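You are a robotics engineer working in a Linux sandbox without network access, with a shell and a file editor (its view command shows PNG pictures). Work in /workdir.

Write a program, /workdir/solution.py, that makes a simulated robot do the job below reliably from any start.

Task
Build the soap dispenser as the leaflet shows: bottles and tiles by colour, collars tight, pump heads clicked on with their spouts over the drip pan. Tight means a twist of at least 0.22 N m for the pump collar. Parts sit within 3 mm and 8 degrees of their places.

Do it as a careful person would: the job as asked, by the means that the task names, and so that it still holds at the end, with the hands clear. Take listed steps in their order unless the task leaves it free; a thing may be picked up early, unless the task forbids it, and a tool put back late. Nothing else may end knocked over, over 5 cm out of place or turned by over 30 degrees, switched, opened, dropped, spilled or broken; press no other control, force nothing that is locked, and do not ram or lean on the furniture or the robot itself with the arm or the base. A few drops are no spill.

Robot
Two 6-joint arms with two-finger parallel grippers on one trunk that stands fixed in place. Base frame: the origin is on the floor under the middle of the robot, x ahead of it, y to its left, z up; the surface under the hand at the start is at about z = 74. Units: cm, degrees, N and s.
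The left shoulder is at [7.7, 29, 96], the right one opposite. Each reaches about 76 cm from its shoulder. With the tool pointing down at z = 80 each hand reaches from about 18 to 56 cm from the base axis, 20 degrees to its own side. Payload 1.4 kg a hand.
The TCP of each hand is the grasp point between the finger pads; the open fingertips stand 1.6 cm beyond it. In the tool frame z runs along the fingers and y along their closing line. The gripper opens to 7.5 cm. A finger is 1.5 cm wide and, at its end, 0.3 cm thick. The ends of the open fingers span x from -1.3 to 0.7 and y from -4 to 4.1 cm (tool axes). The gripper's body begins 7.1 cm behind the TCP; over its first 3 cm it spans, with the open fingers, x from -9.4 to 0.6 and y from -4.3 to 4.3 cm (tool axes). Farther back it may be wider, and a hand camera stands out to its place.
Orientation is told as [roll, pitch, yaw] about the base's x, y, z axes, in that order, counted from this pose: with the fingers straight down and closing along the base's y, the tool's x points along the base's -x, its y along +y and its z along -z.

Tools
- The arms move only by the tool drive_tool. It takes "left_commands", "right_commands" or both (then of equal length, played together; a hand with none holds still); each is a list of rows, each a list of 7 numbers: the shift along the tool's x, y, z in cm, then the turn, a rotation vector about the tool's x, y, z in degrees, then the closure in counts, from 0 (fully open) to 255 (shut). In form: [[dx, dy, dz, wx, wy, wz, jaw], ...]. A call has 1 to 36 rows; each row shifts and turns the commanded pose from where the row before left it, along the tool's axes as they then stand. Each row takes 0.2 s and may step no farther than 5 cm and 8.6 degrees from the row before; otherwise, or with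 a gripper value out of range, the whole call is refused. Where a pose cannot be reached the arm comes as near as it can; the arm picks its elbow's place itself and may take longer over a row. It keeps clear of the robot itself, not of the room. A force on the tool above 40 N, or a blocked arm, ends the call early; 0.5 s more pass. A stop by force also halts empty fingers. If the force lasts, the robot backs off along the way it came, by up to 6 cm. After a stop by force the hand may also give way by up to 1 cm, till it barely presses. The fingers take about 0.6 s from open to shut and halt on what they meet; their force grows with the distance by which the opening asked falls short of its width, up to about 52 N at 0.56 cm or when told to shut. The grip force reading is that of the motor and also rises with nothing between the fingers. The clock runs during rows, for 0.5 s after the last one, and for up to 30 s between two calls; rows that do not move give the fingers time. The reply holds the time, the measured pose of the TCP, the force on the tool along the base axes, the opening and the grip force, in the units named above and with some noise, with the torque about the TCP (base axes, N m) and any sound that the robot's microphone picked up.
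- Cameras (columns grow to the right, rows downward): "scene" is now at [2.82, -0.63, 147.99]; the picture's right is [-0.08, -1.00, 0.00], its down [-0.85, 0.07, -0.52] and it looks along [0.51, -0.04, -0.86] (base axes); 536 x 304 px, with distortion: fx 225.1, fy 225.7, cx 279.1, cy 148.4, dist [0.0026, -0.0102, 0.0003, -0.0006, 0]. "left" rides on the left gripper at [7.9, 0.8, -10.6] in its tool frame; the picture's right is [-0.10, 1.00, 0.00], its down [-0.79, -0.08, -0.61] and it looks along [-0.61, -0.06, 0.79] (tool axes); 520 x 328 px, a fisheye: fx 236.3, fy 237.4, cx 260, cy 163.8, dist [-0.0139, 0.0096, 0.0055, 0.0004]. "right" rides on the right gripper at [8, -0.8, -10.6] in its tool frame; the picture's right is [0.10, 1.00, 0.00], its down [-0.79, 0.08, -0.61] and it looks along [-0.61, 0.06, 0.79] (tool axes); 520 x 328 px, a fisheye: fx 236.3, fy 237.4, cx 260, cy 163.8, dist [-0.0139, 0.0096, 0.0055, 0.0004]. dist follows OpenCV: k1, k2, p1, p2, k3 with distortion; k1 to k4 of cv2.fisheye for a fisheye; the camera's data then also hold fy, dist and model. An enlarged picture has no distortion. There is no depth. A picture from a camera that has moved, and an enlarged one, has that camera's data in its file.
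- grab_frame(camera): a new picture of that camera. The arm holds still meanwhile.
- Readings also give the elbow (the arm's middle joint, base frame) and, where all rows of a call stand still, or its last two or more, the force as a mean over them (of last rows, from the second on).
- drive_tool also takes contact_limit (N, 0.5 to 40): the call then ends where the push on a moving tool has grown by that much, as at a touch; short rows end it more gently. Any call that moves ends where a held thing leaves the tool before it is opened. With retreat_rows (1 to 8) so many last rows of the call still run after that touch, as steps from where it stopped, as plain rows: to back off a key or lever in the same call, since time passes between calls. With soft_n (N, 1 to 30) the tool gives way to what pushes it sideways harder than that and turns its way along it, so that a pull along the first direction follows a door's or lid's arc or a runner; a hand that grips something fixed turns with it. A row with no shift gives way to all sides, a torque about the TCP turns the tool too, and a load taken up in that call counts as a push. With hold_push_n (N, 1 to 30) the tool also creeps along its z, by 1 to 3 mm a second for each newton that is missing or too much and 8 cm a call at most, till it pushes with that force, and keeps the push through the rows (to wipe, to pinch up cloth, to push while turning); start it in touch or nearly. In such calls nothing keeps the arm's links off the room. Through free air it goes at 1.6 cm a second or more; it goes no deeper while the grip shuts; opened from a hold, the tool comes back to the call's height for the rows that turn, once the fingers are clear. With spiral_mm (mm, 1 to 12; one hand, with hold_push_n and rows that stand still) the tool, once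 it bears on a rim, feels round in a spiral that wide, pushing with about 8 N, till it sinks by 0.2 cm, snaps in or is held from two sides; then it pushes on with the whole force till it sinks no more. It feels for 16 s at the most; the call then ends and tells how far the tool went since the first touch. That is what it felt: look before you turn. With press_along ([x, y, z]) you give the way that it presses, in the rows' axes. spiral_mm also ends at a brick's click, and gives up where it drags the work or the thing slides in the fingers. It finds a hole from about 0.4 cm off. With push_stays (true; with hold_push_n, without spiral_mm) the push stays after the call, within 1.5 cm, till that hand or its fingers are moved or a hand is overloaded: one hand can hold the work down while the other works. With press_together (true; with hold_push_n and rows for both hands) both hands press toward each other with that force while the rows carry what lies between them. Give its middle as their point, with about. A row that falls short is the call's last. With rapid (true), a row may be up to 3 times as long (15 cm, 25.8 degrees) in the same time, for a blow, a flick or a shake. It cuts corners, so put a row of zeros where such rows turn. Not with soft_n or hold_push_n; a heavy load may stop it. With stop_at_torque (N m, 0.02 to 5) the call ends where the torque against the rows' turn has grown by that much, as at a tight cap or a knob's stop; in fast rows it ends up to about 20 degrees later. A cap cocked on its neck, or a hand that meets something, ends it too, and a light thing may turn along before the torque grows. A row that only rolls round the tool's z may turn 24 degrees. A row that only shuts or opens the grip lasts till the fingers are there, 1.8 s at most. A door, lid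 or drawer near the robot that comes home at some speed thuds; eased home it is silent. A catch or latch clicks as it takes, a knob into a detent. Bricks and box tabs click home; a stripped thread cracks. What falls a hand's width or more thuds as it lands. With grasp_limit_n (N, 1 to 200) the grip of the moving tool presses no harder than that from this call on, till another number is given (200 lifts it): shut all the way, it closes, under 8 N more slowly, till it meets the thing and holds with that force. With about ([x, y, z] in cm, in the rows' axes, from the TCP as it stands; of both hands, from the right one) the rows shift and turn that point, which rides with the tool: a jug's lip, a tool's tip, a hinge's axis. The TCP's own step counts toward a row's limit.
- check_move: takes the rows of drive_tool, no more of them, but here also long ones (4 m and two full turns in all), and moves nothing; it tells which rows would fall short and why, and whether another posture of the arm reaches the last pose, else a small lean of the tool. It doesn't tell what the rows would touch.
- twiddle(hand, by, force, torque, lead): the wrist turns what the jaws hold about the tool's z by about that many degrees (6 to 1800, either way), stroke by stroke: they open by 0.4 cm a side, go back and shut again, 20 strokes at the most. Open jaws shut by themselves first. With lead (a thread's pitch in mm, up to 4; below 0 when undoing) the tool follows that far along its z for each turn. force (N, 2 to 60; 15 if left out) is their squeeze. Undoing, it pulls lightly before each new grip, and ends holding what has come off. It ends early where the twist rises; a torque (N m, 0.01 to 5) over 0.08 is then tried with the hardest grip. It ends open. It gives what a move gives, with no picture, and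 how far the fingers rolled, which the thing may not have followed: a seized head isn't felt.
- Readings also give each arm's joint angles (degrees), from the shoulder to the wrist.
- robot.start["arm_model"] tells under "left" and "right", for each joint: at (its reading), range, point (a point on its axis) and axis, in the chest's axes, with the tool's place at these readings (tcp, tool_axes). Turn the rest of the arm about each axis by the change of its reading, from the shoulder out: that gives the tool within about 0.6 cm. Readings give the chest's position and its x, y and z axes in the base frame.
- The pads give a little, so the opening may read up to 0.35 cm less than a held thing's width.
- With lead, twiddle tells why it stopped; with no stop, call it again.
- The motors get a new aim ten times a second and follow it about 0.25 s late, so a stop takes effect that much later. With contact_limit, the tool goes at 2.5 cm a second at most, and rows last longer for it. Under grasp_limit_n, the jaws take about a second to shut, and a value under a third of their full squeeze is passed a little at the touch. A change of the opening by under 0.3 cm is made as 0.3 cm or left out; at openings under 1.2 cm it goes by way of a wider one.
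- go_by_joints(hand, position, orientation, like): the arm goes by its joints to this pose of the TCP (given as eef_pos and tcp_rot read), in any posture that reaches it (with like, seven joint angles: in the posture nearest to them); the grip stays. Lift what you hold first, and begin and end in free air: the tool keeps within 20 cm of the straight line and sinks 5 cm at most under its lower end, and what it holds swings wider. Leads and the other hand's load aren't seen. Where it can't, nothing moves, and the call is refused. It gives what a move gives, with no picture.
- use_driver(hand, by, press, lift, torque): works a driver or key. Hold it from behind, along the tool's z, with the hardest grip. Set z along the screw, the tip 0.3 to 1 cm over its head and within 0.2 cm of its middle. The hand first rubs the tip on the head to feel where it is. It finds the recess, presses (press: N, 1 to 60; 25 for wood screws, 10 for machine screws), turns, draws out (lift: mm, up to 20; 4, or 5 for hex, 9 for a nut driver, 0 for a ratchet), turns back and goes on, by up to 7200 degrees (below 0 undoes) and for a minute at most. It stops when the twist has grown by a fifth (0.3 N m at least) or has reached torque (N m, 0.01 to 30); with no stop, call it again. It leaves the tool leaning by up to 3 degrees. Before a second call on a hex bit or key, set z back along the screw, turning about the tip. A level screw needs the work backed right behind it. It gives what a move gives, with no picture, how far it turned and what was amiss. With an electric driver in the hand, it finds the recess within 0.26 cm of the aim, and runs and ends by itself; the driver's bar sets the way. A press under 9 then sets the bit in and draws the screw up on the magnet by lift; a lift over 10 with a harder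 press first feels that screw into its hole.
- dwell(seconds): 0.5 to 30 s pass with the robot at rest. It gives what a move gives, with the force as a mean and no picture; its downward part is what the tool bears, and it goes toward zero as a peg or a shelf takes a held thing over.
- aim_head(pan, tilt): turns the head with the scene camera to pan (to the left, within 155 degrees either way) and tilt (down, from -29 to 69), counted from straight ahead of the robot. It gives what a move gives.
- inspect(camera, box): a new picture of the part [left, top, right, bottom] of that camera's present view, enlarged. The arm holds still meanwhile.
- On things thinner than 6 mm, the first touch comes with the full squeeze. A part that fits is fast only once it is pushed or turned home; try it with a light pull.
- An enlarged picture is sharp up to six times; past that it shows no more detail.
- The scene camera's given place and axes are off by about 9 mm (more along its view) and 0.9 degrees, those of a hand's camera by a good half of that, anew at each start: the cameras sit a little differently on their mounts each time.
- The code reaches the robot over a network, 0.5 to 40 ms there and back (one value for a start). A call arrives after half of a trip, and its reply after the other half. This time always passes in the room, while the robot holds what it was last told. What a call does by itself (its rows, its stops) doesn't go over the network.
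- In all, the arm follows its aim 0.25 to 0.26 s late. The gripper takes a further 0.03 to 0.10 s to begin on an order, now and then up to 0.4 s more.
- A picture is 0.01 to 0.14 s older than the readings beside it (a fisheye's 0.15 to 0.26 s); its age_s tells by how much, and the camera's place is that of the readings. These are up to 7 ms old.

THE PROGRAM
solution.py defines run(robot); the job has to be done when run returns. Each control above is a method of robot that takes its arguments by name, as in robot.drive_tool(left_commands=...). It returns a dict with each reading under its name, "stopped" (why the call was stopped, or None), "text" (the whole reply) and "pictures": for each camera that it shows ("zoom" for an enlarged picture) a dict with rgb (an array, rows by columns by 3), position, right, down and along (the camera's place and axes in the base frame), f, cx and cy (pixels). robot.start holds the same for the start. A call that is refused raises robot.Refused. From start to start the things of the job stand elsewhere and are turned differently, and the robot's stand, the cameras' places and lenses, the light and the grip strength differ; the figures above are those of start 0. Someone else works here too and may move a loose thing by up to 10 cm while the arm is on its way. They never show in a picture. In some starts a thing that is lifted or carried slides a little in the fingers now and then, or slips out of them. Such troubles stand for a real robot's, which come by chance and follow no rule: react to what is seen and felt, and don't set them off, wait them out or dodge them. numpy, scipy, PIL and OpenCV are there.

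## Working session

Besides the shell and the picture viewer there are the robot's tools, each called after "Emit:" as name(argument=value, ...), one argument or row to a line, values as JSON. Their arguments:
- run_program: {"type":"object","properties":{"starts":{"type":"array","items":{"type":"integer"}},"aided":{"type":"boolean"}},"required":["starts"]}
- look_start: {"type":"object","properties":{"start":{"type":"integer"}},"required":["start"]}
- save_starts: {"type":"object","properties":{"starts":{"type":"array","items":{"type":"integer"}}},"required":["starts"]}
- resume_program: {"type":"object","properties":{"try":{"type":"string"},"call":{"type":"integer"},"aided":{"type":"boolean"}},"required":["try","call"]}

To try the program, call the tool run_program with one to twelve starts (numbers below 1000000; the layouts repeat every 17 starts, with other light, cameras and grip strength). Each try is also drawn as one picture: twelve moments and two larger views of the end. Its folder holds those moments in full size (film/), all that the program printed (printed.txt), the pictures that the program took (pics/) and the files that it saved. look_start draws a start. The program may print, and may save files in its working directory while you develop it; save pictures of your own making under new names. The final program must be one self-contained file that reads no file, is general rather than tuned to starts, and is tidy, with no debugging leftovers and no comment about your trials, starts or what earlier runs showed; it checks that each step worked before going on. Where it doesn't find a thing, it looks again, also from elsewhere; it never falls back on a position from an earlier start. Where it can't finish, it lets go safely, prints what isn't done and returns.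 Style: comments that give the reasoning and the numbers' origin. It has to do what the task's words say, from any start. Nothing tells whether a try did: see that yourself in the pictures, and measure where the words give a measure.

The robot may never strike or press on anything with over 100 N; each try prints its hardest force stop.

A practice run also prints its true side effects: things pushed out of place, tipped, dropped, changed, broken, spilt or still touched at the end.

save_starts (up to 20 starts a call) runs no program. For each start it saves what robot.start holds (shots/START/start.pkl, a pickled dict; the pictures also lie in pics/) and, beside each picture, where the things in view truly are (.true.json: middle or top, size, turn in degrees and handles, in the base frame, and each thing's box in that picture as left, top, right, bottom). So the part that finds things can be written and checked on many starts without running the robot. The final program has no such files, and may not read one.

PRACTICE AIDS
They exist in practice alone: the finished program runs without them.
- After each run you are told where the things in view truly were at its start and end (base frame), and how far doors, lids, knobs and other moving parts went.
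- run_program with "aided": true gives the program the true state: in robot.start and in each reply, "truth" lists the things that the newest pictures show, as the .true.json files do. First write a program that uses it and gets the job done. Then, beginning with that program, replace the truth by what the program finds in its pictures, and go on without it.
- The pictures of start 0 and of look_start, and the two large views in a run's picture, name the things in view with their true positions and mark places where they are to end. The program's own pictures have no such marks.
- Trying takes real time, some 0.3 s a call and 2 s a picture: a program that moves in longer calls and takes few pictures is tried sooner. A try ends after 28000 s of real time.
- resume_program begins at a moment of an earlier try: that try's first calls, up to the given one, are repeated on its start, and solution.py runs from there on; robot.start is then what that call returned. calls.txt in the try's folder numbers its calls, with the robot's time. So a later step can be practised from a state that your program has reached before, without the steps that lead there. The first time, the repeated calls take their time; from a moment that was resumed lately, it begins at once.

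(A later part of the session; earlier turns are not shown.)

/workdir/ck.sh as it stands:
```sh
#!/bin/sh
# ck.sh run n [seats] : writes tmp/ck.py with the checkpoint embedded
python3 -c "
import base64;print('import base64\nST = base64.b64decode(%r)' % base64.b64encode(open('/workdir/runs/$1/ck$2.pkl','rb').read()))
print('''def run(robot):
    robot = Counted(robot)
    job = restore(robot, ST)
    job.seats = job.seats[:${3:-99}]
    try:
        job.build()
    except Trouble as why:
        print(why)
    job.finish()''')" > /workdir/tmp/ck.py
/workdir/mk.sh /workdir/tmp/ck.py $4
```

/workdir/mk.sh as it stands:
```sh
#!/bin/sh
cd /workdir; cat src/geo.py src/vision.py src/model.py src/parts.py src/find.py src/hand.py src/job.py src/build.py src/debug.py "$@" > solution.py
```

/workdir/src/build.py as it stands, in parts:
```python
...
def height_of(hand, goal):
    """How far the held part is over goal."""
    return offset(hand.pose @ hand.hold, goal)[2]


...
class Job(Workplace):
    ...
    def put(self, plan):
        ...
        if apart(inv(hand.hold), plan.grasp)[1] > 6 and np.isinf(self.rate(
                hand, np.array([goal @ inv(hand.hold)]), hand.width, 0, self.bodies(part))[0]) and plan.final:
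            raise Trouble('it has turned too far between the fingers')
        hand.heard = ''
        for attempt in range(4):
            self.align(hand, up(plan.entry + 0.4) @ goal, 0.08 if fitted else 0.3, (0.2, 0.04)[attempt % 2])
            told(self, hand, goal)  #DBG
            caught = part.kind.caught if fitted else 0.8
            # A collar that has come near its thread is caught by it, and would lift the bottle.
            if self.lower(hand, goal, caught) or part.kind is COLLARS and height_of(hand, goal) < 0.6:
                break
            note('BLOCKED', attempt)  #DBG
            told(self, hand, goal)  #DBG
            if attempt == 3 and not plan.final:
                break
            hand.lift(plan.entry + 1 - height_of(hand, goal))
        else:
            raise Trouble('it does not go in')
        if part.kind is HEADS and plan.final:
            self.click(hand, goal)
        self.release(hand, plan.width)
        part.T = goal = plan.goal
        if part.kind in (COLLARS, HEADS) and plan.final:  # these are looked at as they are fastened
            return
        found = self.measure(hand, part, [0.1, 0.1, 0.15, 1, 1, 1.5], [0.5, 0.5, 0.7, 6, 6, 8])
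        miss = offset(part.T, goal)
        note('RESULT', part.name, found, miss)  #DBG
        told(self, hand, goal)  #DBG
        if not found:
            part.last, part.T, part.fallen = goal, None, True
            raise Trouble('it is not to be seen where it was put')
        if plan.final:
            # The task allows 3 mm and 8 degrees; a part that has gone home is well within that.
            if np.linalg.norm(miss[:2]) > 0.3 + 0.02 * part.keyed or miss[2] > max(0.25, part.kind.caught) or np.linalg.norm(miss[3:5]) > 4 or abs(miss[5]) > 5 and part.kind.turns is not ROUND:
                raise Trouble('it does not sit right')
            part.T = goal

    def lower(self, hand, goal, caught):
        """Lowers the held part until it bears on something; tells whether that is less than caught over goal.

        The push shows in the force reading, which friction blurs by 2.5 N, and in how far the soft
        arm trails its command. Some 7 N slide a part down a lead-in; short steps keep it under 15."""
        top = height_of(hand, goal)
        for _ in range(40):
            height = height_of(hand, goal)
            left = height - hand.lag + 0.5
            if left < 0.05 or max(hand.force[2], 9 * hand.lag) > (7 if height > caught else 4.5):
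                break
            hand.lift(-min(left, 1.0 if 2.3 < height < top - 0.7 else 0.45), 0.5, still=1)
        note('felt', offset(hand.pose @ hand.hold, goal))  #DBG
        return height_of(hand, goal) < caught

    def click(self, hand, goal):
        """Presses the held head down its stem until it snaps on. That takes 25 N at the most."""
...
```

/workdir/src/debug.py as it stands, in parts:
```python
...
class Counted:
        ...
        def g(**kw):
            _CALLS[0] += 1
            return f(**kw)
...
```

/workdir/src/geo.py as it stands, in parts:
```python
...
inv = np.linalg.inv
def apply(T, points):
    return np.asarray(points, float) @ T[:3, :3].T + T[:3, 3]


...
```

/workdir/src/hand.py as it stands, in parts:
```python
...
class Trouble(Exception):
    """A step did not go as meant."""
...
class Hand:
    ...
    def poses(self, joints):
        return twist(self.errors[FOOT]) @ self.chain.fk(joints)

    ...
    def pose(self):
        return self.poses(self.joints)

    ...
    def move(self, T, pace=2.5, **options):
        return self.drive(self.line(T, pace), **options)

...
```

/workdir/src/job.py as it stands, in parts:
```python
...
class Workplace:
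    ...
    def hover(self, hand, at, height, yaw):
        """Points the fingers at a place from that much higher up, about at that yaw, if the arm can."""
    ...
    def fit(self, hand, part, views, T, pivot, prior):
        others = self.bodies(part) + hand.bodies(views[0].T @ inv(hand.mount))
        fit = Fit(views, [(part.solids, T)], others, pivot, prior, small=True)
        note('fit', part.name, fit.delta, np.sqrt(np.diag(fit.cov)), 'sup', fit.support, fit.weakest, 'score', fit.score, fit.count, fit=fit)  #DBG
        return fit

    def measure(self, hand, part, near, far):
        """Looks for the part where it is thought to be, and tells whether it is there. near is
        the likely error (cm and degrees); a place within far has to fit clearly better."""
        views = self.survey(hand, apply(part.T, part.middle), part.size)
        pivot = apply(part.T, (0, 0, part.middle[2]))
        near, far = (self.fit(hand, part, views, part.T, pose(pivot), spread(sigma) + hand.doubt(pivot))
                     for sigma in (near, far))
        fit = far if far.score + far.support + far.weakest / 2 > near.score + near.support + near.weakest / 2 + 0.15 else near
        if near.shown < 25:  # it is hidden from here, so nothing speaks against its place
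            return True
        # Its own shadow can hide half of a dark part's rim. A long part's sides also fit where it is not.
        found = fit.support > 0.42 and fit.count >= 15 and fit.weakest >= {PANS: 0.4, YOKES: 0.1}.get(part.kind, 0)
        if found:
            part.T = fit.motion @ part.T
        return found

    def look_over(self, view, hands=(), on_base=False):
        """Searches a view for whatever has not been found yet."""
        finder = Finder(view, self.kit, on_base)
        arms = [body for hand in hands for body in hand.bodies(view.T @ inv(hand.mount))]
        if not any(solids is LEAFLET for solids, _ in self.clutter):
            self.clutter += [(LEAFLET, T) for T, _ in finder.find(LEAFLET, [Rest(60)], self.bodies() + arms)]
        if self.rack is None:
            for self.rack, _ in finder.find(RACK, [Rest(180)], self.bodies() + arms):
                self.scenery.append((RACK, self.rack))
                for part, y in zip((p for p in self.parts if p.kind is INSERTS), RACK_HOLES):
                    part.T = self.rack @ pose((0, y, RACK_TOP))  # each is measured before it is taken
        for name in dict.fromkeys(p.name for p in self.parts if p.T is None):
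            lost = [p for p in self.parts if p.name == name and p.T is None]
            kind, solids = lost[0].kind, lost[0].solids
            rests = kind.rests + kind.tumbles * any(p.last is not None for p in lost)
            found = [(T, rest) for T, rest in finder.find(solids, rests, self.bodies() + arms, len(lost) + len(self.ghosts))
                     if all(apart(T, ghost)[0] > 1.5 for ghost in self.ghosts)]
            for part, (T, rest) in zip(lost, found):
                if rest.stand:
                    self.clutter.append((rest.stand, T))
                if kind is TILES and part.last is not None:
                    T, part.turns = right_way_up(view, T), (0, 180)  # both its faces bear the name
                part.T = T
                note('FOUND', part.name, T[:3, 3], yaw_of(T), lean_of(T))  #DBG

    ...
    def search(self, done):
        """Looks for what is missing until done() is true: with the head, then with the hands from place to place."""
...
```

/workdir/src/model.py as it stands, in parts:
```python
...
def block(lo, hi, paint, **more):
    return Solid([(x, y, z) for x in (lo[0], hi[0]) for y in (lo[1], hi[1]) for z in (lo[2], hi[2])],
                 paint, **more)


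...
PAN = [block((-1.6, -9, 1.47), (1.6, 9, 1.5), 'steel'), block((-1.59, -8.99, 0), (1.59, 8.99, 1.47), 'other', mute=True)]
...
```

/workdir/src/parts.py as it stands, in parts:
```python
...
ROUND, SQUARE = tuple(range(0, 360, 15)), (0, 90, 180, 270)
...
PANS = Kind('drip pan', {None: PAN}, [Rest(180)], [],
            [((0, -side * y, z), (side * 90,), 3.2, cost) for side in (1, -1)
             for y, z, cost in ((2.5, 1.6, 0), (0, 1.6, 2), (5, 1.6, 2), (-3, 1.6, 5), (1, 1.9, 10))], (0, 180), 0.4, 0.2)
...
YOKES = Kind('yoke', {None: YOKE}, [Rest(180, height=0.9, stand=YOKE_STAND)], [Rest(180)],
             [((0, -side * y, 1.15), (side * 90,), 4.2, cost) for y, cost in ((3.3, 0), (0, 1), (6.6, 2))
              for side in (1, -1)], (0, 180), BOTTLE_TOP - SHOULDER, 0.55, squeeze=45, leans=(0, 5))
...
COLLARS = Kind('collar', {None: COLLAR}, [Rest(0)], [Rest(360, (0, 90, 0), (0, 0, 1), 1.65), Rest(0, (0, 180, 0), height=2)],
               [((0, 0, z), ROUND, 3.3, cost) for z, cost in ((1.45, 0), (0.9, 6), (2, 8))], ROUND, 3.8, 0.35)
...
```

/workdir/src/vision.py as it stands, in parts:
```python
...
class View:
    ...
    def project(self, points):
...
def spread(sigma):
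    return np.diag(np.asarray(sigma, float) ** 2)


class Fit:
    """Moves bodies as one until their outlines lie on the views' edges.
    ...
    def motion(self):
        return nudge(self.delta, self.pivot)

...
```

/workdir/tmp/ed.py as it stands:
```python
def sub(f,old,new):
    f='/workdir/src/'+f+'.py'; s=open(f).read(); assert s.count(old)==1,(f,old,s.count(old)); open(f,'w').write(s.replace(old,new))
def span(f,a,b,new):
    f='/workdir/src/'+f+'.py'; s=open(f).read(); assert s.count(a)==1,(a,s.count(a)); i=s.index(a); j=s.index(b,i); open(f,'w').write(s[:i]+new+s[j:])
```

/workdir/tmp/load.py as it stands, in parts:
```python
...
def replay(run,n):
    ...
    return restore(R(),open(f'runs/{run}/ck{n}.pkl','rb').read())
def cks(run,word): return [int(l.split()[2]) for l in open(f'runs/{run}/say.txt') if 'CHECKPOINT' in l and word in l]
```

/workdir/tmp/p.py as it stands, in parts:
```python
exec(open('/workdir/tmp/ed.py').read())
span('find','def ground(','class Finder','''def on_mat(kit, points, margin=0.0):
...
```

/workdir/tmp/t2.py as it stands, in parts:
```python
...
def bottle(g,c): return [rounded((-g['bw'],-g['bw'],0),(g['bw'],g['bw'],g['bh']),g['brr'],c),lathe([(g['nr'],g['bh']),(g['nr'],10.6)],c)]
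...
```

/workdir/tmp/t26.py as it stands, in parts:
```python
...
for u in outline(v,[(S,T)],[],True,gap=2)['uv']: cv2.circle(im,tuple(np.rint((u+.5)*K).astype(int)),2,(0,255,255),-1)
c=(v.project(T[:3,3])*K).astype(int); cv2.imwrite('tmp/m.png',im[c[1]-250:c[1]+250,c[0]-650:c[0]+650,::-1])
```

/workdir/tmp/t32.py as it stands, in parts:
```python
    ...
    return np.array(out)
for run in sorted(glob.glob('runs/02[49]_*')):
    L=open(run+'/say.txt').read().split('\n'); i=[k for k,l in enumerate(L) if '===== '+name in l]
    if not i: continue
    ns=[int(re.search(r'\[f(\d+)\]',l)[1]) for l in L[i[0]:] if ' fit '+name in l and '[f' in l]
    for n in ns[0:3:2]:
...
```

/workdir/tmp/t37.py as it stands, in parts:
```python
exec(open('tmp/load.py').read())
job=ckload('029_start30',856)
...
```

```bash
cd /workdir && cat > tmp/t40.py <<'E'
exec(open('tmp/load.py').read())
import re
rows=[]
for run in sorted(glob.glob('runs/02[49]_*'))[::2]+['runs/030_start21']:
    L=open(run+'/say.txt').read().split('\n'); i=[k for k,l in enumerate(L) if '===== drip' in l]
    if not i: continue
    j=[k for k,l in enumerate(L) if 'RESULT drip' in l]
    ns=[int(re.search(r'\[f(\d+)\]',l)[1]) for l in L[i[0]:j[0]] if ' fit drip' in l and '[f' in l][::2]
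    ims=[]
    for n in (ns[0],ns[1],ns[-2],ns[-1]):
        V,B,O,piv,pr=replay(run[5:],n); T=B[0][1]; v=V[-1]
        X,Y=np.meshgrid(np.linspace(-2.2,2.2,220),np.linspace(10,7.6,120))
        s=np.sign(apply(inv(T),v.T[:3,3])[1])
        uv=v.project(apply(T,np.c_[X.ravel(),s*Y.ravel(),np.full(X.size,1.5)])).reshape(*X.shape,2).astype(np.float32)
        im=cv2.remap(v.rgb,uv,None,cv2.INTER_CUBIC); im[50,:10]=(255,0,0); im[110:,30]=(255,0,0); im[110:,190]=(255,0,0)
        ims.append(im)
    rows.append(np.hstack(ims))
cv2.imwrite('tmp/m.png',np.vstack(rows)[...,::-1])
E
python3 tmp/t40.py
```

```text
(no output)
```

View /workdir/tmp/m.png

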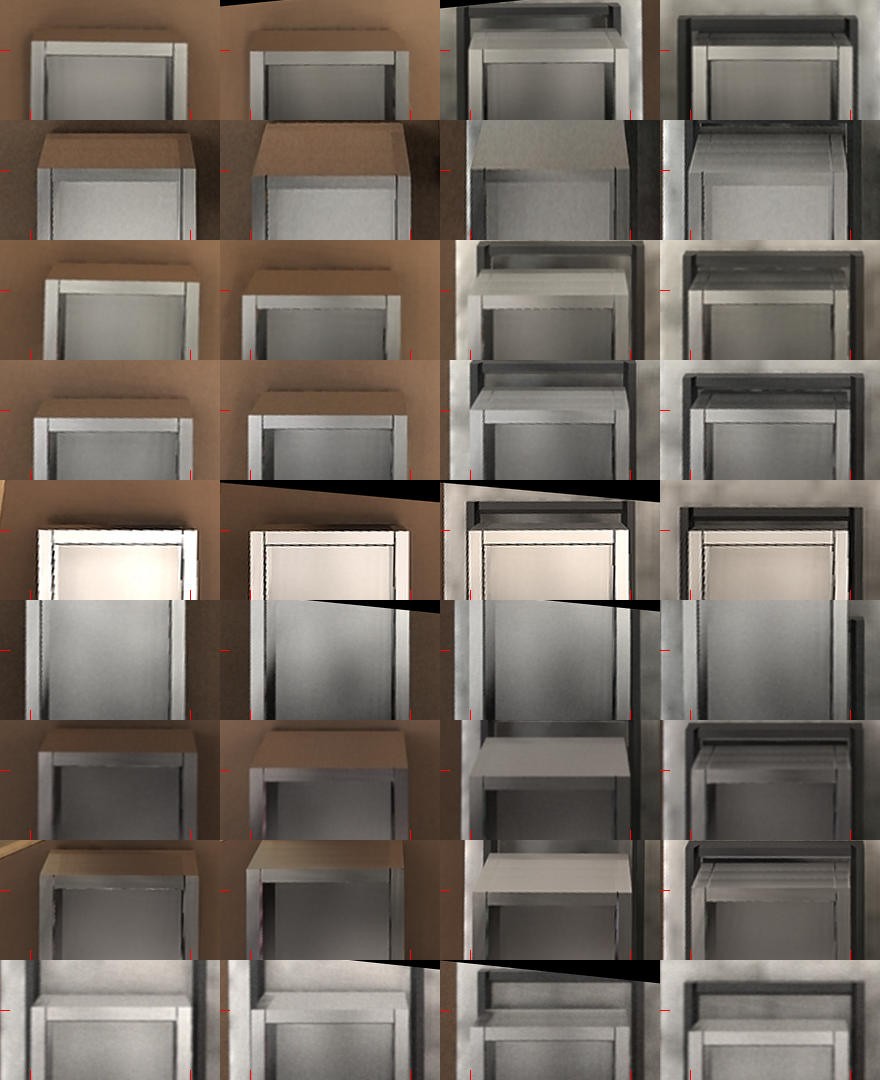

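```bash
cd /workdir && cat > tmp/t41.py <<'E'
exec(open('tmp/load.py').read())
import re
def ends(x,y0,y1,z0,z1,**k): return [block((-x,s*y0,z0),(x,s*y1,z1),'other',**k) for s in (1,-1)]
INNER=ends(1.3,8.4,8.7,1.5,1.51)+ends(1.3,8,8.4,1.5,1.51,mute=True)
WALL=ends(1.59,8.9,8.995,0,1.47)
M=dict(old=PAN,inner=PAN+INNER,both=PAN+INNER+WALL)
runs=(sorted(glob.glob('runs/02[49]_*'))+['runs/030_start21'])[int(sys.argv[1])::2]
for run in runs:
    if run.endswith('029_start21'): continue
    L=open(run+'/say.txt').read().split('\n'); i=[k for k,l in enumerate(L) if '===== drip' in l]
    if not i: continue
    j=[k for k,l in enumerate(L) if 'RESULT drip' in l]
    ns=[int(re.search(r'\[f(\d+)\]',l)[1]) for l in L[i[0]:j[0]] if ' fit drip' in l and '[f' in l][::2]
    for n in (ns[0],ns[1],ns[-2],ns[-1]):
        V,B,O,piv,pr=replay(run[5:],n); T=Fit(V,B,O,piv,pr,small=True).motion@B[0][1]; s=''
        for k,m in M.items():
            r=[]
            for d in (-0.4,0,0.4):
                U=T@pose((0,d,0)); g=Fit(V,[(m,U)],O,pose(U[:3,3]),spread([.5,.5,.08,.3,.3,4]),small=True)
                r.append((inv(T)@g.motion@U)[1,3])
                if d==0: w=g.support,g.weakest
            bad=0
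            for d in (-4,3,6):
                U=T@pose((0,d,0)); g=Fit(V,[(m,U)],O,pose(U[:3,3]),spread([.5,.5,.08,.3,.3,4]),small=True); bad=max(bad,g.weakest*(g.support>0.42))
            s+=f' | {k} {np.array(r)} {w[0]:.2f} {w[1]:.2f} bad {bad:.2f}'
        print(run[5:],n,s,flush=True)
E
(python3 tmp/t41.py 0 > tmp/o0.txt &  python3 tmp/t41.py 1 > tmp/o1.txt; wait); cat tmp/o0.txt tmp/o1.txt | sed 's/ \+/ /g; s/\[ /[/g; s/_start/_/'
```

```text
024_17 71 | old [-0. 0. 0.] 0.89 0.96 bad 0.00 | inner [0. 0. 0.] 0.93 0.97 bad 0.00 | both [0. 0. 0.32] 0.87 0.83 bad 0.00
024_17 74 | old [0. 0. 0.] 0.90 0.98 bad 0.02 | inner [-0. 0. 0.] 0.90 0.86 bad 0.01 | both [-0. 0. 0.] 0.84 0.76 bad 0.02
024_17 86 | old [-0.01 -0.01 -0.01] 0.93 0.96 bad 0.01 | inner [-0.01 -0.01 -0.01] 0.93 0.93 bad 0.01 | both [-0. -0. -0.] 0.88 0.72 bad 0.02
024_17 89 | old [-0.01 -0. -0. ] 0.96 0.98 bad 0.00 | inner [-0.01 -0. -0. ] 0.96 0.93 bad 0.01 | both [-0.3 -0. -0.01] 0.97 0.93 bad 0.00
024_24 68 | old [-0.01 -0.01 -0. ] 1.00 1.00 bad 0.00 | inner [-0. 0. 0.01] 1.00 0.99 bad 0.02 | both [-0. 0. 0.] 0.99 0.98 bad 0.04
024_24 71 | old [-0.02 -0.01 -0.01] 0.99 1.00 bad 0.00 | inner [0.02 0.02 0.03] 0.97 0.91 bad 0.02 | both [0.02 0.03 0.03] 0.95 0.90 bad 0.02
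024_24 86 | old [-0.01 0.01 0.02] 0.92 0.66 bad 0.35 | inner [0.02 0.04 0.05] 0.81 0.62 bad 0.52 | both [0. 0.02 0.03] 0.80 0.55 bad 0.34
024_24 89 | old [-0.02 -0.02 -0.01] 0.95 0.75 bad 0.64 | inner [0.01 0.02 0.02] 0.94 0.74 bad 0.46 | both [0.02 0.02 0.03] 0.94 0.75 bad 0.45
024_27 68 | old [-0. 0. 0.] 0.99 0.99 bad 0.07 | inner [-0.01 -0.01 -0.01] 1.00 1.00 bad 0.04 | both [0. 0. 0.] 0.95 0.82 bad 0.01
024_27 71 | old [0. 0. 0.27] 1.00 0.99 bad 0.12 | inner [-0.01 -0.01 -0.01] 1.00 0.97 bad 0.05 | both [-0.01 -0.01 -0.01] 0.97 0.93 bad 0.08
024_27 86 | old [-0.54 -0.02 -0.02] 0.86 0.86 bad 0.12 | inner [-0.04 -0.03 -0.03] 0.86 0.87 bad 0.09 | both [-0.02 -0.02 -0.02] 0.79 0.54 bad 0.09
024_27 89 | old [-0.01 -0.01 -0. ] 0.99 1.00 bad 0.02 | inner [-0.31 -0.02 -0.02] 0.99 1.00 bad 0.05 | both [-0.31 -0.02 -0.02] 0.95 0.77 bad 0.02
024_29 80 | old [-0.01 -0. -0. ] 1.00 1.00 bad 0.09 | inner [-0.02 -0.01 -0.01] 1.00 1.00 bad 0.01 | both [-0.01 -0.01 -0.01] 0.98 0.96 bad 0.02
024_29 83 | old [-0. 0. 0.] 0.99 0.99 bad 0.08 | inner [-0. -0. 0.] 0.98 0.83 bad 0.10 | both [-0. -0. -0.] 0.95 0.82 bad 0.10
024_29 95 | old [-0.46 0.26 0.27] 0.92 0.84 bad 0.02 | inner [-0. -0. -0.] 0.91 0.81 bad 0.00 | both [0. 0. 0.] 0.88 0.67 bad 0.01
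024_29 98 | old [-0. -0. -0.] 0.99 0.99 bad 0.02 | inner [-0.01 -0.01 -0.01] 0.95 0.79 bad 0.00 | both [-0.3 -0.01 -0.01] 0.94 0.78 bad 0.02
029_19 65 | old [-0. -0. -0.] 0.99 0.99 bad 0.32 | inner [-0.01 -0.01 -0.01] 1.00 0.96 bad 0.21 | both [-0.01 -0.01 -0.01] 0.99 0.94 bad 0.27
029_19 68 | old [-0. -0. -0.] 0.99 0.99 bad 0.87 | inner [-0. -0. -0.] 0.99 0.99 bad 0.87 | both [-0. -0. -0.] 0.95 0.94 bad 0.87
029_19 74 | old [-0. 0. 0.] 0.79 0.76 bad 0.65 | inner [-0. 0.31 -0. ] 0.80 0.76 bad 0.65 | both [-0. 0.3 0.3] 0.76 0.76 bad 0.65
029_19 77 | old [-0.25 -0. 0. ] 0.99 1.00 bad 0.48 | inner [-0. -0.01 0.04] 0.99 1.00 bad 0.23 | both [-0. 0.04 -0. ] 0.98 0.92 bad 0.23
029_30 74 | old [-0. -0. 0.] 0.95 0.99 bad 0.00 | inner [-0. 0. 0.] 0.98 0.96 bad 0.00 | both [-0. -0. -0.] 0.95 0.78 bad 0.00
029_30 77 | old [-0. 0. 0.] 0.91 0.91 bad 0.02 | inner [0.04 0.04 0.04] 0.86 0.30 bad 0.01 | both [0.04 0.04 0.04] 0.86 0.33 bad 0.03
029_30 83 | old [-0. -0. 0.] 0.93 0.97 bad 0.10 | inner [0.03 0.04 0.04] 0.89 0.44 bad 0.17 | both [0.01 0.01 0.02] 0.91 0.68 bad 0.17
029_30 86 | old [-0.27 0. 0.26] 0.90 0.77 bad 0.02 | inner [0.02 0.02 0.94] 0.91 0.80 bad 0.00 | both [0.02 0.02 0.03] 0.91 0.77 bad 0.01
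029_42 71 | old [0.28 0.29 0.29] 0.98 0.97 bad 0.04 | inner [0.29 0.29 0.29] 0.97 0.88 bad 0.02 | both [0.29 0.29 0.29] 0.97 0.78 bad 0.03
029_42 74 | old [0.27 0.27 0.27] 0.95 0.83 bad 0.06 | inner [0.28 0.28 0.28] 0.97 0.80 bad 0.16 | both [0.28 0.28 0.28] 0.92 0.79 bad 0.11
029_42 89 | old [-0.01 -0. -0. ] 0.99 1.00 bad 0.26 | inner [0. 0.01 0.01] 0.99 0.94 bad 0.44 | both [-0. -0. 0.] 0.89 0.65 bad 0.36
029_42 92 | old [-0.26 0.28 0.28] 0.95 0.96 bad 0.74 | inner [0.28 0.66 0.97] 0.91 0.89 bad 0.01 | both [0.03 0.29 0.33] 0.89 0.83 bad 0.01
030_21 102 | old [-0. -0. -0.] 0.89 0.90 bad 0.05 | inner [0. 0. 0.] 0.92 0.92 bad 0.04 | both [0.01 0.01 0.01] 0.90 0.93 bad 0.07
030_21 105 | old [-0.35 0.26 0.26] 0.96 0.86 bad 0.00 | inner [-0. -0. -0.] 0.92 0.73 bad 0.05 | both [0.01 0.01 0.01] 0.90 0.74 bad 0.05
030_21 111 | old [-0.54 -0.01 0.35] 0.88 0.87 bad 0.05 | inner [0.35 0.35 0.35] 0.88 0.87 bad 0.03 | both [0.36 0.36 0.36] 0.87 0.81 bad 0.01
030_21 114 | old [-0.48 0.23 0.23] 0.93 0.97 bad 0.11 | inner [-0.78 0.23 0.23] 0.93 0.91 bad 0.12 | both [-0.78 0.23 0.23] 0.89 0.75 bad 0.05
024_18 74 | old [-0.26 -0. -0. ] 0.95 0.98 bad 0.16 | inner [-0. 0. -0.] 0.97 0.86 bad 0.21 | both [-0. 0. -0.01] 0.94 0.87 bad 0.19
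024_18 77 | old [-0.27 -0. -0.26] 0.95 0.98 bad 0.18 | inner [-0.27 -0. 0. ] 0.98 0.87 bad 0.06 | both [-0. -0.26 0. ] 0.90 0.58 bad 0.07
024_18 89 | old [-0.26 0.01 0.47] 0.88 0.90 bad 0.74 | inner [0.01 0.01 0.02] 0.92 0.94 bad 0.21 | both [0. 0. 0.01] 0.85 0.53 bad 0.18
024_18 92 | old [-0. -0. 0.] 0.87 0.97 bad 0.74 | inner [0. 0. 0.31] 0.94 0.92 bad 0.08 | both [0. 0. 0.] 0.95 0.93 bad 0.06
024_28 79 | old [-0.29 0.12 1.69] 0.55 0.03 bad 0.44 | inner [-0.29 0.12 1.18] 0.60 0.15 bad 0.53 | both [-0.29 0.12 1.18] 0.60 0.15 bad 0.53
024_28 82 | old [0.03 0.02 0.02] 0.55 0.03 bad 0.70 | inner [-0.62 0.02 0.75] 0.48 0.02 bad 0.77 | both [-0.23 0.02 0.74] 0.49 0.02 bad 0.74
024_28 104 | old [0.81 0.84 0.85] 0.56 0.53 bad 0.60 | inner [0.81 1.12 1.14] 0.67 0.54 bad 0.58 | both [0.81 1.12 1.13] 0.58 0.51 bad 0.57
024_28 107 | old [0.45 0.45 0.45] 0.76 0.73 bad 0.91 | inner [0.77 0.77 0.77] 0.75 0.71 bad 0.91 | both [0.77 0.77 0.77] 0.67 0.64 bad 0.82
024_33 71 | old [-0. 0. 0.] 0.93 0.98 bad 0.03 | inner [0. 0. 0.01] 0.95 0.96 bad 0.02 | both [0. 0. 0.01] 0.93 0.92 bad 0.01
024_33 74 | old [0. 0. 0.] 0.94 0.97 bad 0.00 | inner [-0.01 -0. -0. ] 0.97 0.97 bad 0.00 | both [-0.01 -0.01 -0. ] 0.95 0.91 bad 0.02
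024_33 83 | old [-0.02 -0.01 0.26] 0.94 0.85 bad 0.03 | inner [-0.03 -0.03 -0.03] 0.93 0.88 bad 0.11 | both [-0.02 -0.02 -0.02] 0.88 0.65 bad 0.11
024_33 86 | old [-0.74 -0. -0. ] 0.98 1.00 bad 0.03 | inner [-0.01 -0.01 -0.01] 0.98 1.00 bad 0.05 | both [-0.01 -0. -0.01] 0.99 1.00 bad 0.05
029_20 68 | old [0. 0. 0.01] 0.98 1.00 bad 0.02 | inner [0. -0. 0.01] 1.00 1.00 bad 0.06 | both [0. -0. 0.] 0.98 0.98 bad 0.06
029_20 71 | old [-0. -0. -0.] 0.94 0.99 bad 0.00 | inner [-0.01 -0. -0. ] 0.96 0.96 bad 0.00 | both [-0.01 -0. -0. ] 0.93 0.82 bad 0.01
029_20 83 | old [-0. 0. 0.] 0.96 0.96 bad 0.66 | inner [0. 0. 0.] 0.94 0.87 bad 0.22 | both [-0. 0. 0.] 0.94 0.81 bad 0.22
029_20 86 | old [-0. 0. 0.] 0.97 0.99 bad 0.62 | inner [-0. -0. -0.] 0.98 0.99 bad 0.31 | both [-0. -0. -0.] 0.95 0.83 bad 0.31
029_26 65 | old [0.01 0.27 0.27] 0.98 1.00 bad 0.00 | inner [0. 0.01 0.27] 0.93 0.41 bad 0.00 | both [0.27 0.28 0.28] 0.92 0.55 bad 0.01
029_26 68 | old [0.01 0.01 0.01] 0.99 0.95 bad 0.00 | inner [0.05 0.05 0.05] 0.91 0.44 bad 0.58 | both [0.02 0.02 0.03] 0.91 0.81 bad 0.58
029_26 83 | old [0.01 0.01 0.01] 0.94 0.97 bad 0.50 | inner [0.02 0.02 0.03] 0.88 0.68 bad 0.76 | both [0.01 0.01 0.01] 0.81 0.45 bad 0.76
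029_26 86 | old [-0.26 -0.01 0.25] 0.86 0.81 bad 0.71 | inner [0.01 0.01 0.3 ] 0.84 0.70 bad 0.02 | both [0.01 0.3 0.02] 0.81 0.42 bad 0.02
029_31 83 | old [0. 0. 0.] 1.00 1.00 bad 0.10 | inner [0.01 0.01 0.01] 0.99 0.99 bad 0.04 | both [-0.04 0.01 0.01] 0.95 0.83 bad 0.03
029_31 86 | old [0. 0. 0.] 1.00 0.99 bad 0.06 | inner [0. 0. 0.01] 1.00 0.99 bad 0.06 | both [0. 0.01 0. ] 0.96 0.88 bad 0.07
029_31 92 | old [-0.62 -0. -0. ] 0.97 0.94 bad 0.12 | inner [-0. 0. 0.] 0.97 0.95 bad 0.23 | both [0.01 0. 0.01] 0.91 0.88 bad 0.23
029_31 95 | old [-0.01 -0.01 -0. ] 1.00 1.00 bad 0.19 | inner [-0. 0. 0.] 0.99 0.96 bad 0.17 | both [0.01 0.01 0.01] 0.96 0.96 bad 0.16
029_45 73 | old [0.01 0.01 0.01] 0.90 0.96 bad 0.27 | inner [0.02 0.02 0.03] 0.92 0.96 bad 0.32 | both [0.02 0.02 0.02] 0.90 0.81 bad 0.32
029_45 76 | old [-0. -0. 0.] 0.88 0.95 bad 0.08 | inner [0.04 0.04 0.04] 0.80 0.49 bad 0.53 | both [0.04 0.04 0.04] 0.77 0.48 bad 0.53
029_45 91 | old [0.26 0.27 0.28] 0.93 0.90 bad 0.53 | inner [0.34 0.35 0.64] 0.79 0.43 bad 0.34 | both [0.27 0.28 0.33] 0.80 0.63 bad 0.49
029_45 94 | old [0. 0.01 1.07] 0.83 0.36 bad 0.41 | inner [0.3 0.59 0.59] 0.81 0.32 bad 0.46 | both [0.04 0.54 0.55] 0.81 0.60 bad 0.44
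```

```bash
cd /workdir && cat src/hand.py
```

```text
# ----------------------------------------------------------------------------
# One arm with its gripper and camera
# ----------------------------------------------------------------------------

class Trouble(Exception):
    """A step did not go as meant."""


class Slipped(Trouble):
    """A part has left the fingers."""


# The readings miss the hand's true pose by up to a centimetre and several degrees. A Kalman filter
# learns the causes from what the hand's camera sees. Its state, six numbers each: the joints' zero
# errors, their sag under the arm's weight, half their play, a rest that changes from place to place
# (all in degrees), and the pose of the arm's foot in the frame in which the kit was first seen.
ZERO, SAG, PLAY, REST, FOOT = (slice(6 * k, 6 * k + 6) for k in range(5))
USUAL_ERRORS = np.r_[np.zeros(6), 0, -0.3, -0.3, -1.1, -2.6, 0, 0.2, 0.12, 0.12, 0.12, 0.22, 0.38, np.zeros(12)]
REST_SPREAD = np.array([0.17, 0.17, 0.22, 0.35, 0.35, 0.4])
ERROR_SPREAD = np.r_[0.8, 0.8, 1.2, 2.2, 2.5, 3.2, 0.01, 1, 1, 0.6, 1.3, 0.01,
                     0.1, 0.08, 0.08, 0.08, 0.12, 0.2, REST_SPREAD, 1.1, 1.2, 0.4, 0.2, 0.2, 0.8]
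FULL_OPENING = 7.5


def counts(opening):
    return int(round(255 * (1 - min(opening / FULL_OPENING, 1))))


class Hand:
    def __init__(self, robot, name):
        start = robot.start
        self.robot, self.name, self.side = robot, name, 1 if name == 'left' else -1
        self.chain = Chain(start['arm_model'][name],
                           pose(start['chest position'], np.array(start['chest axes']).T))
        self.errors, self.cov = USUAL_ERRORS.copy(), spread(ERROR_SPREAD)
        self.motors = np.array(start[name + '_joint angles'], float)[Chain.JOINTS]
        self.slack = np.zeros(6)  # where each joint stands in its play, from -1 to 1
        self.jaw, self.heard = 0, ''
        self.mishaps = []  # poses in which something went wrong; later plans shun them
        # While it holds a part: that part, its pose in the tool's frame as gripped and as last
        # seen, and the opening that it was gripped at.
        self.held = self.grip = self.hold = self.gripped = None
        self.take(start)
        self.aim, self.lead = self.motors, self.slack  # the same two, as last commanded
        self.mount = inv(self.reading) @ View(start['pictures'][name]).T

    # -- where the hand is

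    def take(self, reply, by_way_of=()):
        """Takes in the readings after a move that went through the given motor angles."""
        self.reply = reply
        self.reading = pose(reply[self.name + '_eef_pos'], rpy(*reply[self.name + '_tcp_rot']) @ DOWN)
        self.width = reply[self.name + '_width']
        self.force = np.array(reply.get(self.name + '_mean force', reply[self.name + '_contact_force']))
        self.torque = np.array(reply[self.name + '_moment'])
        self.heard += str(reply.get('heard', ''))
        before = self.motors
        now = self.chain.ik(self.reading, np.array(reply[self.name + '_joint angles'], float)[Chain.JOINTS])[0]
        for q in (*by_way_of, now):
            self.slack = np.clip(self.slack + (q - self.motors) / self.play, -1, 1)
            self.motors = q
        # The rest fades over some 25 degrees of joint travel; a little of it is new at each move.
        fade = np.ones(len(self.errors))
        fade[REST] = math.exp(-0.015 - np.linalg.norm(now - before) / 25)
        self.errors *= fade
        self.cov = self.cov * np.outer(fade, fade) + np.diag((1 - fade ** 2) * ERROR_SPREAD ** 2)

    @property
    def play(self):
        return np.maximum(self.errors[PLAY], 0.02)

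    def levers(self, q):
        """The leverage of the hand's weight on each joint, as a share of the most it can be."""
        T, points, axes = self.chain.frames(q)
        weight = (T @ [-4.4, 0, -12, 1])[..., None, :3]
        weight = weight + np.array([0.5, 0.5, 0.5, 0, 0, 0])[:, None] * (points[..., 3:4, :] - weight)
        return np.cross(axes, weight - points)[..., 2] / [30, 30, 25, 10, 10, 5]

    def bias(self, q):
        return self.errors[ZERO] + self.errors[REST] + self.errors[SAG] * self.levers(q)

    @property
    def joints(self):
        """The joints' true angles."""
        return self.motors + self.bias(self.motors) - self.play * self.slack

    @property
    def aimed(self):
        """The joints' true angles if they followed their command exactly."""
        return self.aim + self.bias(self.aim) - self.play * self.lead

    def poses(self, joints):
        return twist(self.errors[FOOT]) @ self.chain.fk(joints)

    @property
    def pose(self):
        return self.poses(self.joints)

    @property
    def lag(self):
        """How much higher the tool is than it was told to be."""
        return (self.pose - self.poses(self.aimed))[2, 3]

    def solve(self, T, near=None):
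        """Joint angles for true poses, and how much room they leave (below 0: out of reach).

        Room is the least distance from a joint's stop. The robot refuses to fold the elbow past 146
        degrees. At 14 it is straight and could flip over, so it counts as stopped at 25, which costs
        2 mm of reach; there, a centimetre of spare reach counts as 10 degrees."""
        low, high = self.chain.range.T + self.errors[ZERO] + [[1.5], [-1.5]]
        low[2] = 25 + self.errors[ZERO][2]
        q, miss = self.chain.ik(inv(twist(self.errors[FOOT])) @ T, near, (low, high))
        motors = q - self.bias(q)
        room = np.minimum(motors - self.chain.range[:, 0], self.chain.range[:, 1] - motors)
        room[..., 2] = np.minimum(148 - motors[..., 2], 0.02 * (motors[..., 2] - 14) ** 2)
        return q, np.where(miss < 0.02, room.min(-1).clip(0), -miss)

    def points(self, width):
        """Points all over the hand at that opening (tool frame), to keep off other things."""
        return np.vstack([finger_skin(width), BODY_SKIN, apply(self.mount, CAMERA.points)])

    def plate_gap(self, q):
        """How far the hand keeps from the robot's own plate, both truly and as the robot reckons it."""
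        points = np.vstack([finger_skin(6)[::8], PALM[0].points[::8], WRIST[2].points, apply(self.mount, CAMERA.points)])
        T = self.chain.fk(np.array([q, q - self.bias(q)]))
        return PLATE[0].distance(points @ T[..., :3, :3].swapaxes(-1, -2) + T[..., None, :3, 3]).min((0, -1))

    def wrist_gap(self, q, bodies):
        """How far the wrist's two motors and the forearm's end keep from the bodies. They fit into balls of 4 cm radius."""
        _, points, axes = self.chain.frames(q)
        elbow, inner, outer = points[:, 2], points[:, 3], points[:, 4] - 2.5 * axes[:, 4]
        middles = np.stack([0.8 * inner + 0.2 * elbow, inner, (inner + outer) / 2, outer], 1)
        return clearance(apply(twist(self.errors[FOOT]), middles), bodies, 6.5) - 4

    def bodies(self, T):
        """The gripper as bodies, for the tool at T."""
        return [(finger, T @ pose((0, side * self.width / 2, 0))) for side, finger in zip((1, -1), FINGERS)
                ] + [(PALM, T)]

    # -- moving

    def drive(self, path, still=1, trim=0.0, **options):
        """Drives through the true joint angles of path, a row each, then stands for some rows.

        Each joint is led across its play where it turns round. The robot makes up for most of
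        its last miss by itself; trim is a further share of it (of 5 mm and 0.8 degrees at the most),
        for moves in free air."""
        for first in range(0, max(len(path), 1), 30):
            stretch = path[first:first + 30]
            joints, slack, motors = self.aimed, self.lead, []
            share = trim / max(1, *np.divide(apart(self.reading, self.chain.fk(self.aim)), (0.5, 0.8)))
            origin = self.aim + share * (self.motors - self.aim) * (len(stretch) > 0)
            for q in stretch:
                moves = np.abs(q - joints) > np.where((q - joints) * slack > 0, 0, 0.04)
                joints, slack = np.where(moves, q, joints), np.where(moves, np.sign(q - joints), slack)
                motors.append(joints - self.bias(joints - self.errors[ZERO]) + self.play * slack)
            stations = self.chain.fk(np.array([origin, *motors]))
            steps = [*untwist(inv(stations[:-1]) @ stations[1:])]
            steps += [np.zeros(6)] * (still if first + 30 >= len(path) else 0)
            try:
                reply = self.robot.drive_tool(**{self.name + '_commands': [
                    [*map(float, step), self.jaw] for step in steps]}, **options)
            except self.robot.Refused as why:
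                raise Trouble(f'a move was refused ({why})')
            whole = not reply['stopped'] and not any('as far as the arm can' in key for key in reply)
            self.take(reply, motors[:-1] if whole else ())
            self.aim, self.lead = ([origin, *motors][-1], slack) if whole else (self.motors, self.slack)
            trace(self, stations[-1], len(steps), options)  #DBG
            if self.held and self.width < 0.45 * self.gripped:
                raise Slipped(f'the {self.held.name} slipped out of the fingers')
            if not whole:
                return False
        return True

    def glide(self, path, trim):
        """Drives along a path that should be free. Friction alone leaves the tool less than a centimetre too high."""
        if not self.drive(path, still=2, trim=trim) or self.lag > 1.2:
            raise Trouble('something holds the arm up')

    def line(self, T, pace=2.5):
        """Joint angles along the straight way to T, about pace cm or twice as many degrees apart."""
        start = self.poses(self.aimed)
        distance, angle = apart(start, T)
        count = max(1, math.ceil(max(distance, angle / 2) / pace))
        path, room = self.solve(np.array([between(start, T, k / count) for k in range(1, count + 1)]),
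                                np.tile(self.joints, (count, 1)))
        if room.min() < -1:
            raise Trouble('a pose is out of reach')
        return path

    def move(self, T, pace=2.5, **options):
        return self.drive(self.line(T, pace), **options)

    def lift(self, height, pace=1.0, still=2, **options):
        """Moves straight up (or down) from where the hand is aimed."""
        return self.move(up(height) @ self.poses(self.aimed), pace, still=still, **options)

    def turn(self, T, angle, sink=0.0, **options):
        """Turns about the upright through the tool's pads at T by angle, and ends sink lower than T."""
        axis = pose(apply(T, PAD))
        start = self.poses(self.aimed)
        first, drop = yaw_of(start @ inv(T)), (T - start)[2, 3]
        first += 360 * round((angle - first) / 360)
        shares = np.linspace(0, 1, int(abs(angle - first) / 7) + 2)[1:]
        poses = [up(-drop - min(4 * share, 1) * (sink - drop)) @ axis @ spin(first + share * (angle - first)) @ inv(axis) @ T
                 for share in shares]
        path = [self.joints]
        for goal in poses:
            path.append(self.solve(goal, path[-1])[0])
        return self.drive(path[1:], **options)

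    def approach(self, T):
        """Comes down to T from 1.2 cm above with a run-up in every joint, so that friction and
        play always stand the same way, and as they will on the way farther down."""
        path = self.line(up(1.2) @ T)
        down = self.solve(np.array([up(h) @ T for h in (1.2, 0.7, 0.3, 0)]), np.tile(path[-1], (4, 1)))[0]
        travel = down[0] - down[-1]
        run_up = np.maximum([0.6, 0.6, 0.6, 0.8, 1.0, 1.5] - np.abs(travel), 0) * np.where(travel > -0.02, 1, -1)
        trim = 0.45 if apart(self.pose, T)[0] < 1 else 0.15  # at the same place, half of a miss would come again
        self.glide([*path[:-1], *(down + np.outer([1, 0.5, 0.15, 0], run_up))], trim)

    def set_jaws(self, opening, **options):
        self.jaw = counts(opening)
        self.drive([], still=2, **options)

    # -- looking

    def look(self, at=None, size=0.0):
        """A picture, and an enlarged one of the ball of that size round the point at."""
        T = self.pose @ self.mount
        views = [View(self.robot.grab_frame(camera=self.name)['pictures'][self.name], T)]
        if at is not None:
            middle = views[0].project(at)
            half = np.clip(views[0].focal[0] * size / np.linalg.norm(at - T[:3, 3]), 45, 130)
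            low = np.clip(middle - half, 0, views[0].size - 2 * half)
            box = [*map(float, low), *map(float, low + 2 * half)]
            views.append(View(self.robot.inspect(camera=self.name, box=box)['pictures']['zoom'], T))
        return views

    def calibrate(self):
        """Finds where the camera sits on the hand from the fingers' outlines at two openings."""
        views, bodies = [], []
        for opening in (2.0, 6.0):
            self.set_jaws(opening)
            self.drive([], still=2)
            views.append(self.look(apply(self.pose, (0, 0, -1)), 4.4)[1])
            bodies.append(self.bodies(np.eye(4)))
        # The task gives the camera's error as some 5 mm and half a degree.
        cov = spread([0.5, 0.5, 0.5, 0.35, 0.35, 0.35])
        for view, fingers in [*zip(views, bodies)]:
            view.T = self.mount
            fit = Fit([view], fingers, [], self.mount, cov)
            note('calibrate', self.name, fit.delta, fit.support, fit=fit)  #DBG
            if fit.support > 0.5:
                self.mount, cov = inv(fit.motion) @ self.mount, fit.cov + spread([0.01] * 6)

    def effects(self):
        """How each of the errors shifts and turns the tool (base axes)."""
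        T, J = self.chain.jacobian(self.joints)
        return np.hstack([J, J * self.levers(self.motors), -J * self.slack, J, lever(T[:3, 3])])

    def doubt(self, point):
        """The covariance of the hand's pose, as a motion about that point."""
        H = lever(point - self.pose[:3, 3]) @ self.effects()
        return H @ self.cov @ H.T

    def locate(self, views, known, others, learn=True):
        """Finds the tool's true pose from the known bodies in the views, and sets the views right.

        Under a load the arm gives in ways that say nothing of its errors: then learn is False."""
        T, H = self.pose, self.effects()
        for more in (0 if learn else 2, 12):  # a second try allows for a larger error
            cov = self.cov.copy()
            cov[REST, REST] += more * spread(REST_SPREAD)
            prior = H @ cov @ H.T + spread([0.01] * 3 + [0.04] * 3)
            fit = self.sight = Fit(views, known, others, pose(T[:3, 3]), prior)
            note('locate', self.name, -fit.delta, 'sd', np.sqrt(np.diag(prior))[:3], np.sqrt(np.diag(fit.cov))[:3], round(fit.support, 2), fit.count, fit=fit)  #DBG
            if fit.support > 0.6:
                break
        if fit.support < 0.45 or fit.count < 25:
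            return None
        T = inv(fit.motion) @ T
        if learn:
            gain = cov @ H.T @ inv(prior)
            self.errors -= gain @ fit.delta
            self.cov = cov - gain @ (prior - fit.cov) @ gain.T
            self.errors[FOOT] = untwist(T @ inv(self.chain.fk(self.joints)))  # what the linear step left
        for view in views:
            view.T = T @ self.mount
        return T
```

```bash
cd /workdir && cat > tmp/e.py <<'E'
exec(open('/workdir/tmp/ed.py').read())
sub('build','''            # A collar that has come near its thread is caught by it, and would lift the bottle.
            if self.lower(hand, goal, caught) or part.kind is COLLARS and height_of(hand, goal) < 0.6:
                break
''','''            self.lower(hand, goal, caught)
            if part.kind is PANS and fitted:
                self.rub_in(hand, goal)
            # A collar that has come near its thread is caught by it, and would lift the bottle.
            if height_of(hand, goal) < max(caught, 0.6 * (part.kind is COLLARS)):
                break
''')
sub('build','''        """Lowers the held part until it bears on something; tells whether that is less than caught over goal.
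''','''        """Lowers the held part until it bears on something, more gently once it is less than caught over goal.
''')
sub('build','''        return height_of(hand, goal) < caught

''','''
    def rub_in(self, hand, goal):
        """The pan's end mirrors what is round it, which can mislead the eye by its rim's 3 mm. Rubbed
        lengthwise under a light push, it drops inside its fence from wherever it stands on it."""
        T = hand.poses(hand.aimed)
        for shift in (0.9, -0.9, 0):
            hand.move(pose(shift * goal[:3, 1]) @ T, 0.2)

''')
sub('build','''            return
        found = self.measure(hand, part, [0.1, 0.1, 0.15, 1, 1, 1.5]''','''            return
        if part.kind is PANS:  # from over its middle both its ends show, and neither's wall
            self.hover(hand, goal[:3, 3], 14, 0)
        found = self.measure(hand, part, [0.1, 0.1, 0.15, 1, 1, 1.5]''')
span('job','''        fit = far if far.score + far.support''','''    def look_over''','''        if near.shown < 25:  # it is hidden from here, so nothing speaks against its place
            return True
        # Its own shadow can hide half of a dark part's rim. A long part's sides also fit where it is not.
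        fits = [fit for fit in (near, far)
                if fit.support > 0.42 and fit.count >= 15 and fit.weakest >= {PANS: 0.4, YOKES: 0.1}.get(part.kind, 0)]
        if fits:
            best = max(fits, key=lambda fit: fit.score + fit.support + min(fit.weakest, 0.6) / 2 + 0.15 * (fit is near))
            part.T = best.motion @ part.T
        return bool(fits)

''')
E
cat tmp/ed.py; python3 tmp/e.py; grep -n -A18 "def measure" src/job.py
```

```text
def sub(f,old,new):
    f='/workdir/src/'+f+'.py'; s=open(f).read(); assert s.count(old)==1,(f,old,s.count(old)); open(f,'w').write(s.replace(old,new))
def span(f,a,b,new):
    f='/workdir/src/'+f+'.py'; s=open(f).read(); assert s.count(a)==1,(a,s.count(a)); i=s.index(a); j=s.index(b,i); open(f,'w').write(s[:i]+new+s[j:])
215:    def measure(self, hand, part, near, far):
216-        """Looks for the part where it is thought to be, and tells whether it is there. near is
217-        the likely error (cm and degrees); a place within far has to fit clearly better."""
218-        views = self.survey(hand, apply(part.T, part.middle), part.size)
219-        pivot = apply(part.T, (0, 0, part.middle[2]))
220-        near, far = (self.fit(hand, part, views, part.T, pose(pivot), spread(sigma) + hand.doubt(pivot))
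221-                     for sigma in (near, far))
222-        if near.shown < 25:  # it is hidden from here, so nothing speaks against its place
223-            return True
224-        # Its own shadow can hide half of a dark part's rim. A long part's sides also fit where it is not.
225-        fits = [fit for fit in (near, far)
226-                if fit.support > 0.42 and fit.count >= 15 and fit.weakest >= {PANS: 0.4, YOKES: 0.1}.get(part.kind, 0)]
227-        if fits:
228-            best = max(fits, key=lambda fit: fit.score + fit.support + min(fit.weakest, 0.6) / 2 + 0.15 * (fit is near))
229-            part.T = best.motion @ part.T
230-        return bool(fits)
231-
232-    def look_over(self, view, hands=(), on_base=False):
233-        """Searches a view for whatever has not been found yet."""
```

```bash
cd /workdir && cat > tmp/e.py <<'E'
exec(open('/workdir/tmp/ed.py').read())
span('job','''        if near.shown < 25:  # it is hidden''','''    def look_over''','''        fit = max(near, far, key=lambda fit: fit.score + fit.support + min(fit.weakest, 0.6) / 2 + 0.15 * (fit is near))
        if near.shown < 25:  # it is hidden from here, so nothing speaks against its place
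            return True
        # Its own shadow can hide half of a dark part's rim. A long part's sides also fit where it is not.
        found = fit.support > 0.42 and fit.count >= 15 and fit.weakest >= {PANS: 0.4, YOKES: 0.1}.get(part.kind, 0)
        if found:
            part.T = fit.motion @ part.T
        return found

''')
span('build','''            if np.linalg.norm(miss[:2]) > 0.3 + 0.02 * part.keyed''','''                raise Trouble('it does not sit right')''','''            # The yoke is hard to see among the bottles, but it cannot lie low unless it is in its place.
            if (np.linalg.norm(miss[:2]) > (0.5 if part.kind is YOKES else 0.3) or miss[2] > max(0.25, part.kind.caught)
                    or np.linalg.norm(miss[3:5]) > 4 or abs(miss[5]) > 5 and part.kind.turns is not ROUND):
''')
E
python3 tmp/e.py; ./ck.sh 029_start21 149 4
```

```text
(no output)
```

Emit:
resume_program(
  try="029_start21",
  call=149,
  aided=true,
)

```text
start 21: the program ran to its end; ended at 504 s after 233 calls; force stops 1, the hardest at 43 N; side effects: none; picture: runs/031_start21/film.png
truly, at the start (base frame, cm): green refill bottle middle [60.2, 23.7, 80.2], turned -121.0 degrees; green name tile middle [42.5, 12.4, 76.4], turned -90.0 degrees; pump insert middle [55.5, -25.5, 82.1], turned -90.0 degrees; pink refill bottle middle [56.1, 13.0, 80.2], turned 116.0 degrees; pink name tile middle [42.5, 28.0, 76.4], turned -90.0 degrees; pump insert middle [55.5, -31.0, 82.1], turned -90.0 degrees; orange refill bottle middle [56.7, 31.0, 80.2], turned -4.0 degrees; orange name tile middle [42.5, 20.2, 76.4], turned -90.0 degrees; pump insert middle [55.5, -36.5, 82.1], turned -90.0 degrees; black yoke middle [38.0, -5.0, 76.2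], turned -90.0 degrees; steel drip pan middle [34.0, 20.0, 75.6], turned -90.0 degrees; pump collar middle [48.6, -23.8, 75.9], turned -113.0 degrees; pump head middle [31.5, -20.0, 75.8], turned -135.0 degrees; pump collar middle [42.7, -30.0, 75.9], turned -13.0 degrees; pump head middle [32.1, -32.4, 75.8], turned -14.0 degrees; pump collar middle [42.6, -41.3, 75.9], turned 150.0 degrees
truly, at the end (base frame, cm): green refill bottle middle [60.2, 23.6, 80.2], turned -121.0 degrees; green name tile middle [48.7, 1.5, 78.0], turned -90.0 degrees; pump insert middle [55.5, -25.6, 82.1], turned -90.0 degrees; pink refill bottle middle [56.1, 12.9, 80.2], turned 116.0 degrees; pink name tile middle [48.7, -5.0, 78.0], turned -90.0 degrees; pump insert middle [55.5, -31.1, 82.1], turned -90.0 degrees; orange refill bottle middle [56.7, 30.9, 80.2], turned -4.0 degrees; orange name tile middle [48.7, -11.7, 78.0], turned -91.0 degrees; pump insert middle [55.5, -36.6, 82.1], turned -90.0 degrees; black yoke middle [38.0, -5.0, 76.2], turned -90.0 degrees; steel drip pan middle [45.5, -5.1, 77.2], turned -90.0 degrees; pump collar middle [48.6, -23.9, 75.9], turned -113.0 degrees; pump head middle [31.5, -20.1, 75.8], turned -135.0 degrees; pump collar middle [42.7, -30.0, 75.9], turned -13.0 degrees; pump head middle [32.1, -32.4, 75.8], turned -14.0 degrees; pump collar middle [42.6, -41.3, 75.9], turned 150.0 degrees
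drip pan: something holds the arm up
The dispenser is built.
```

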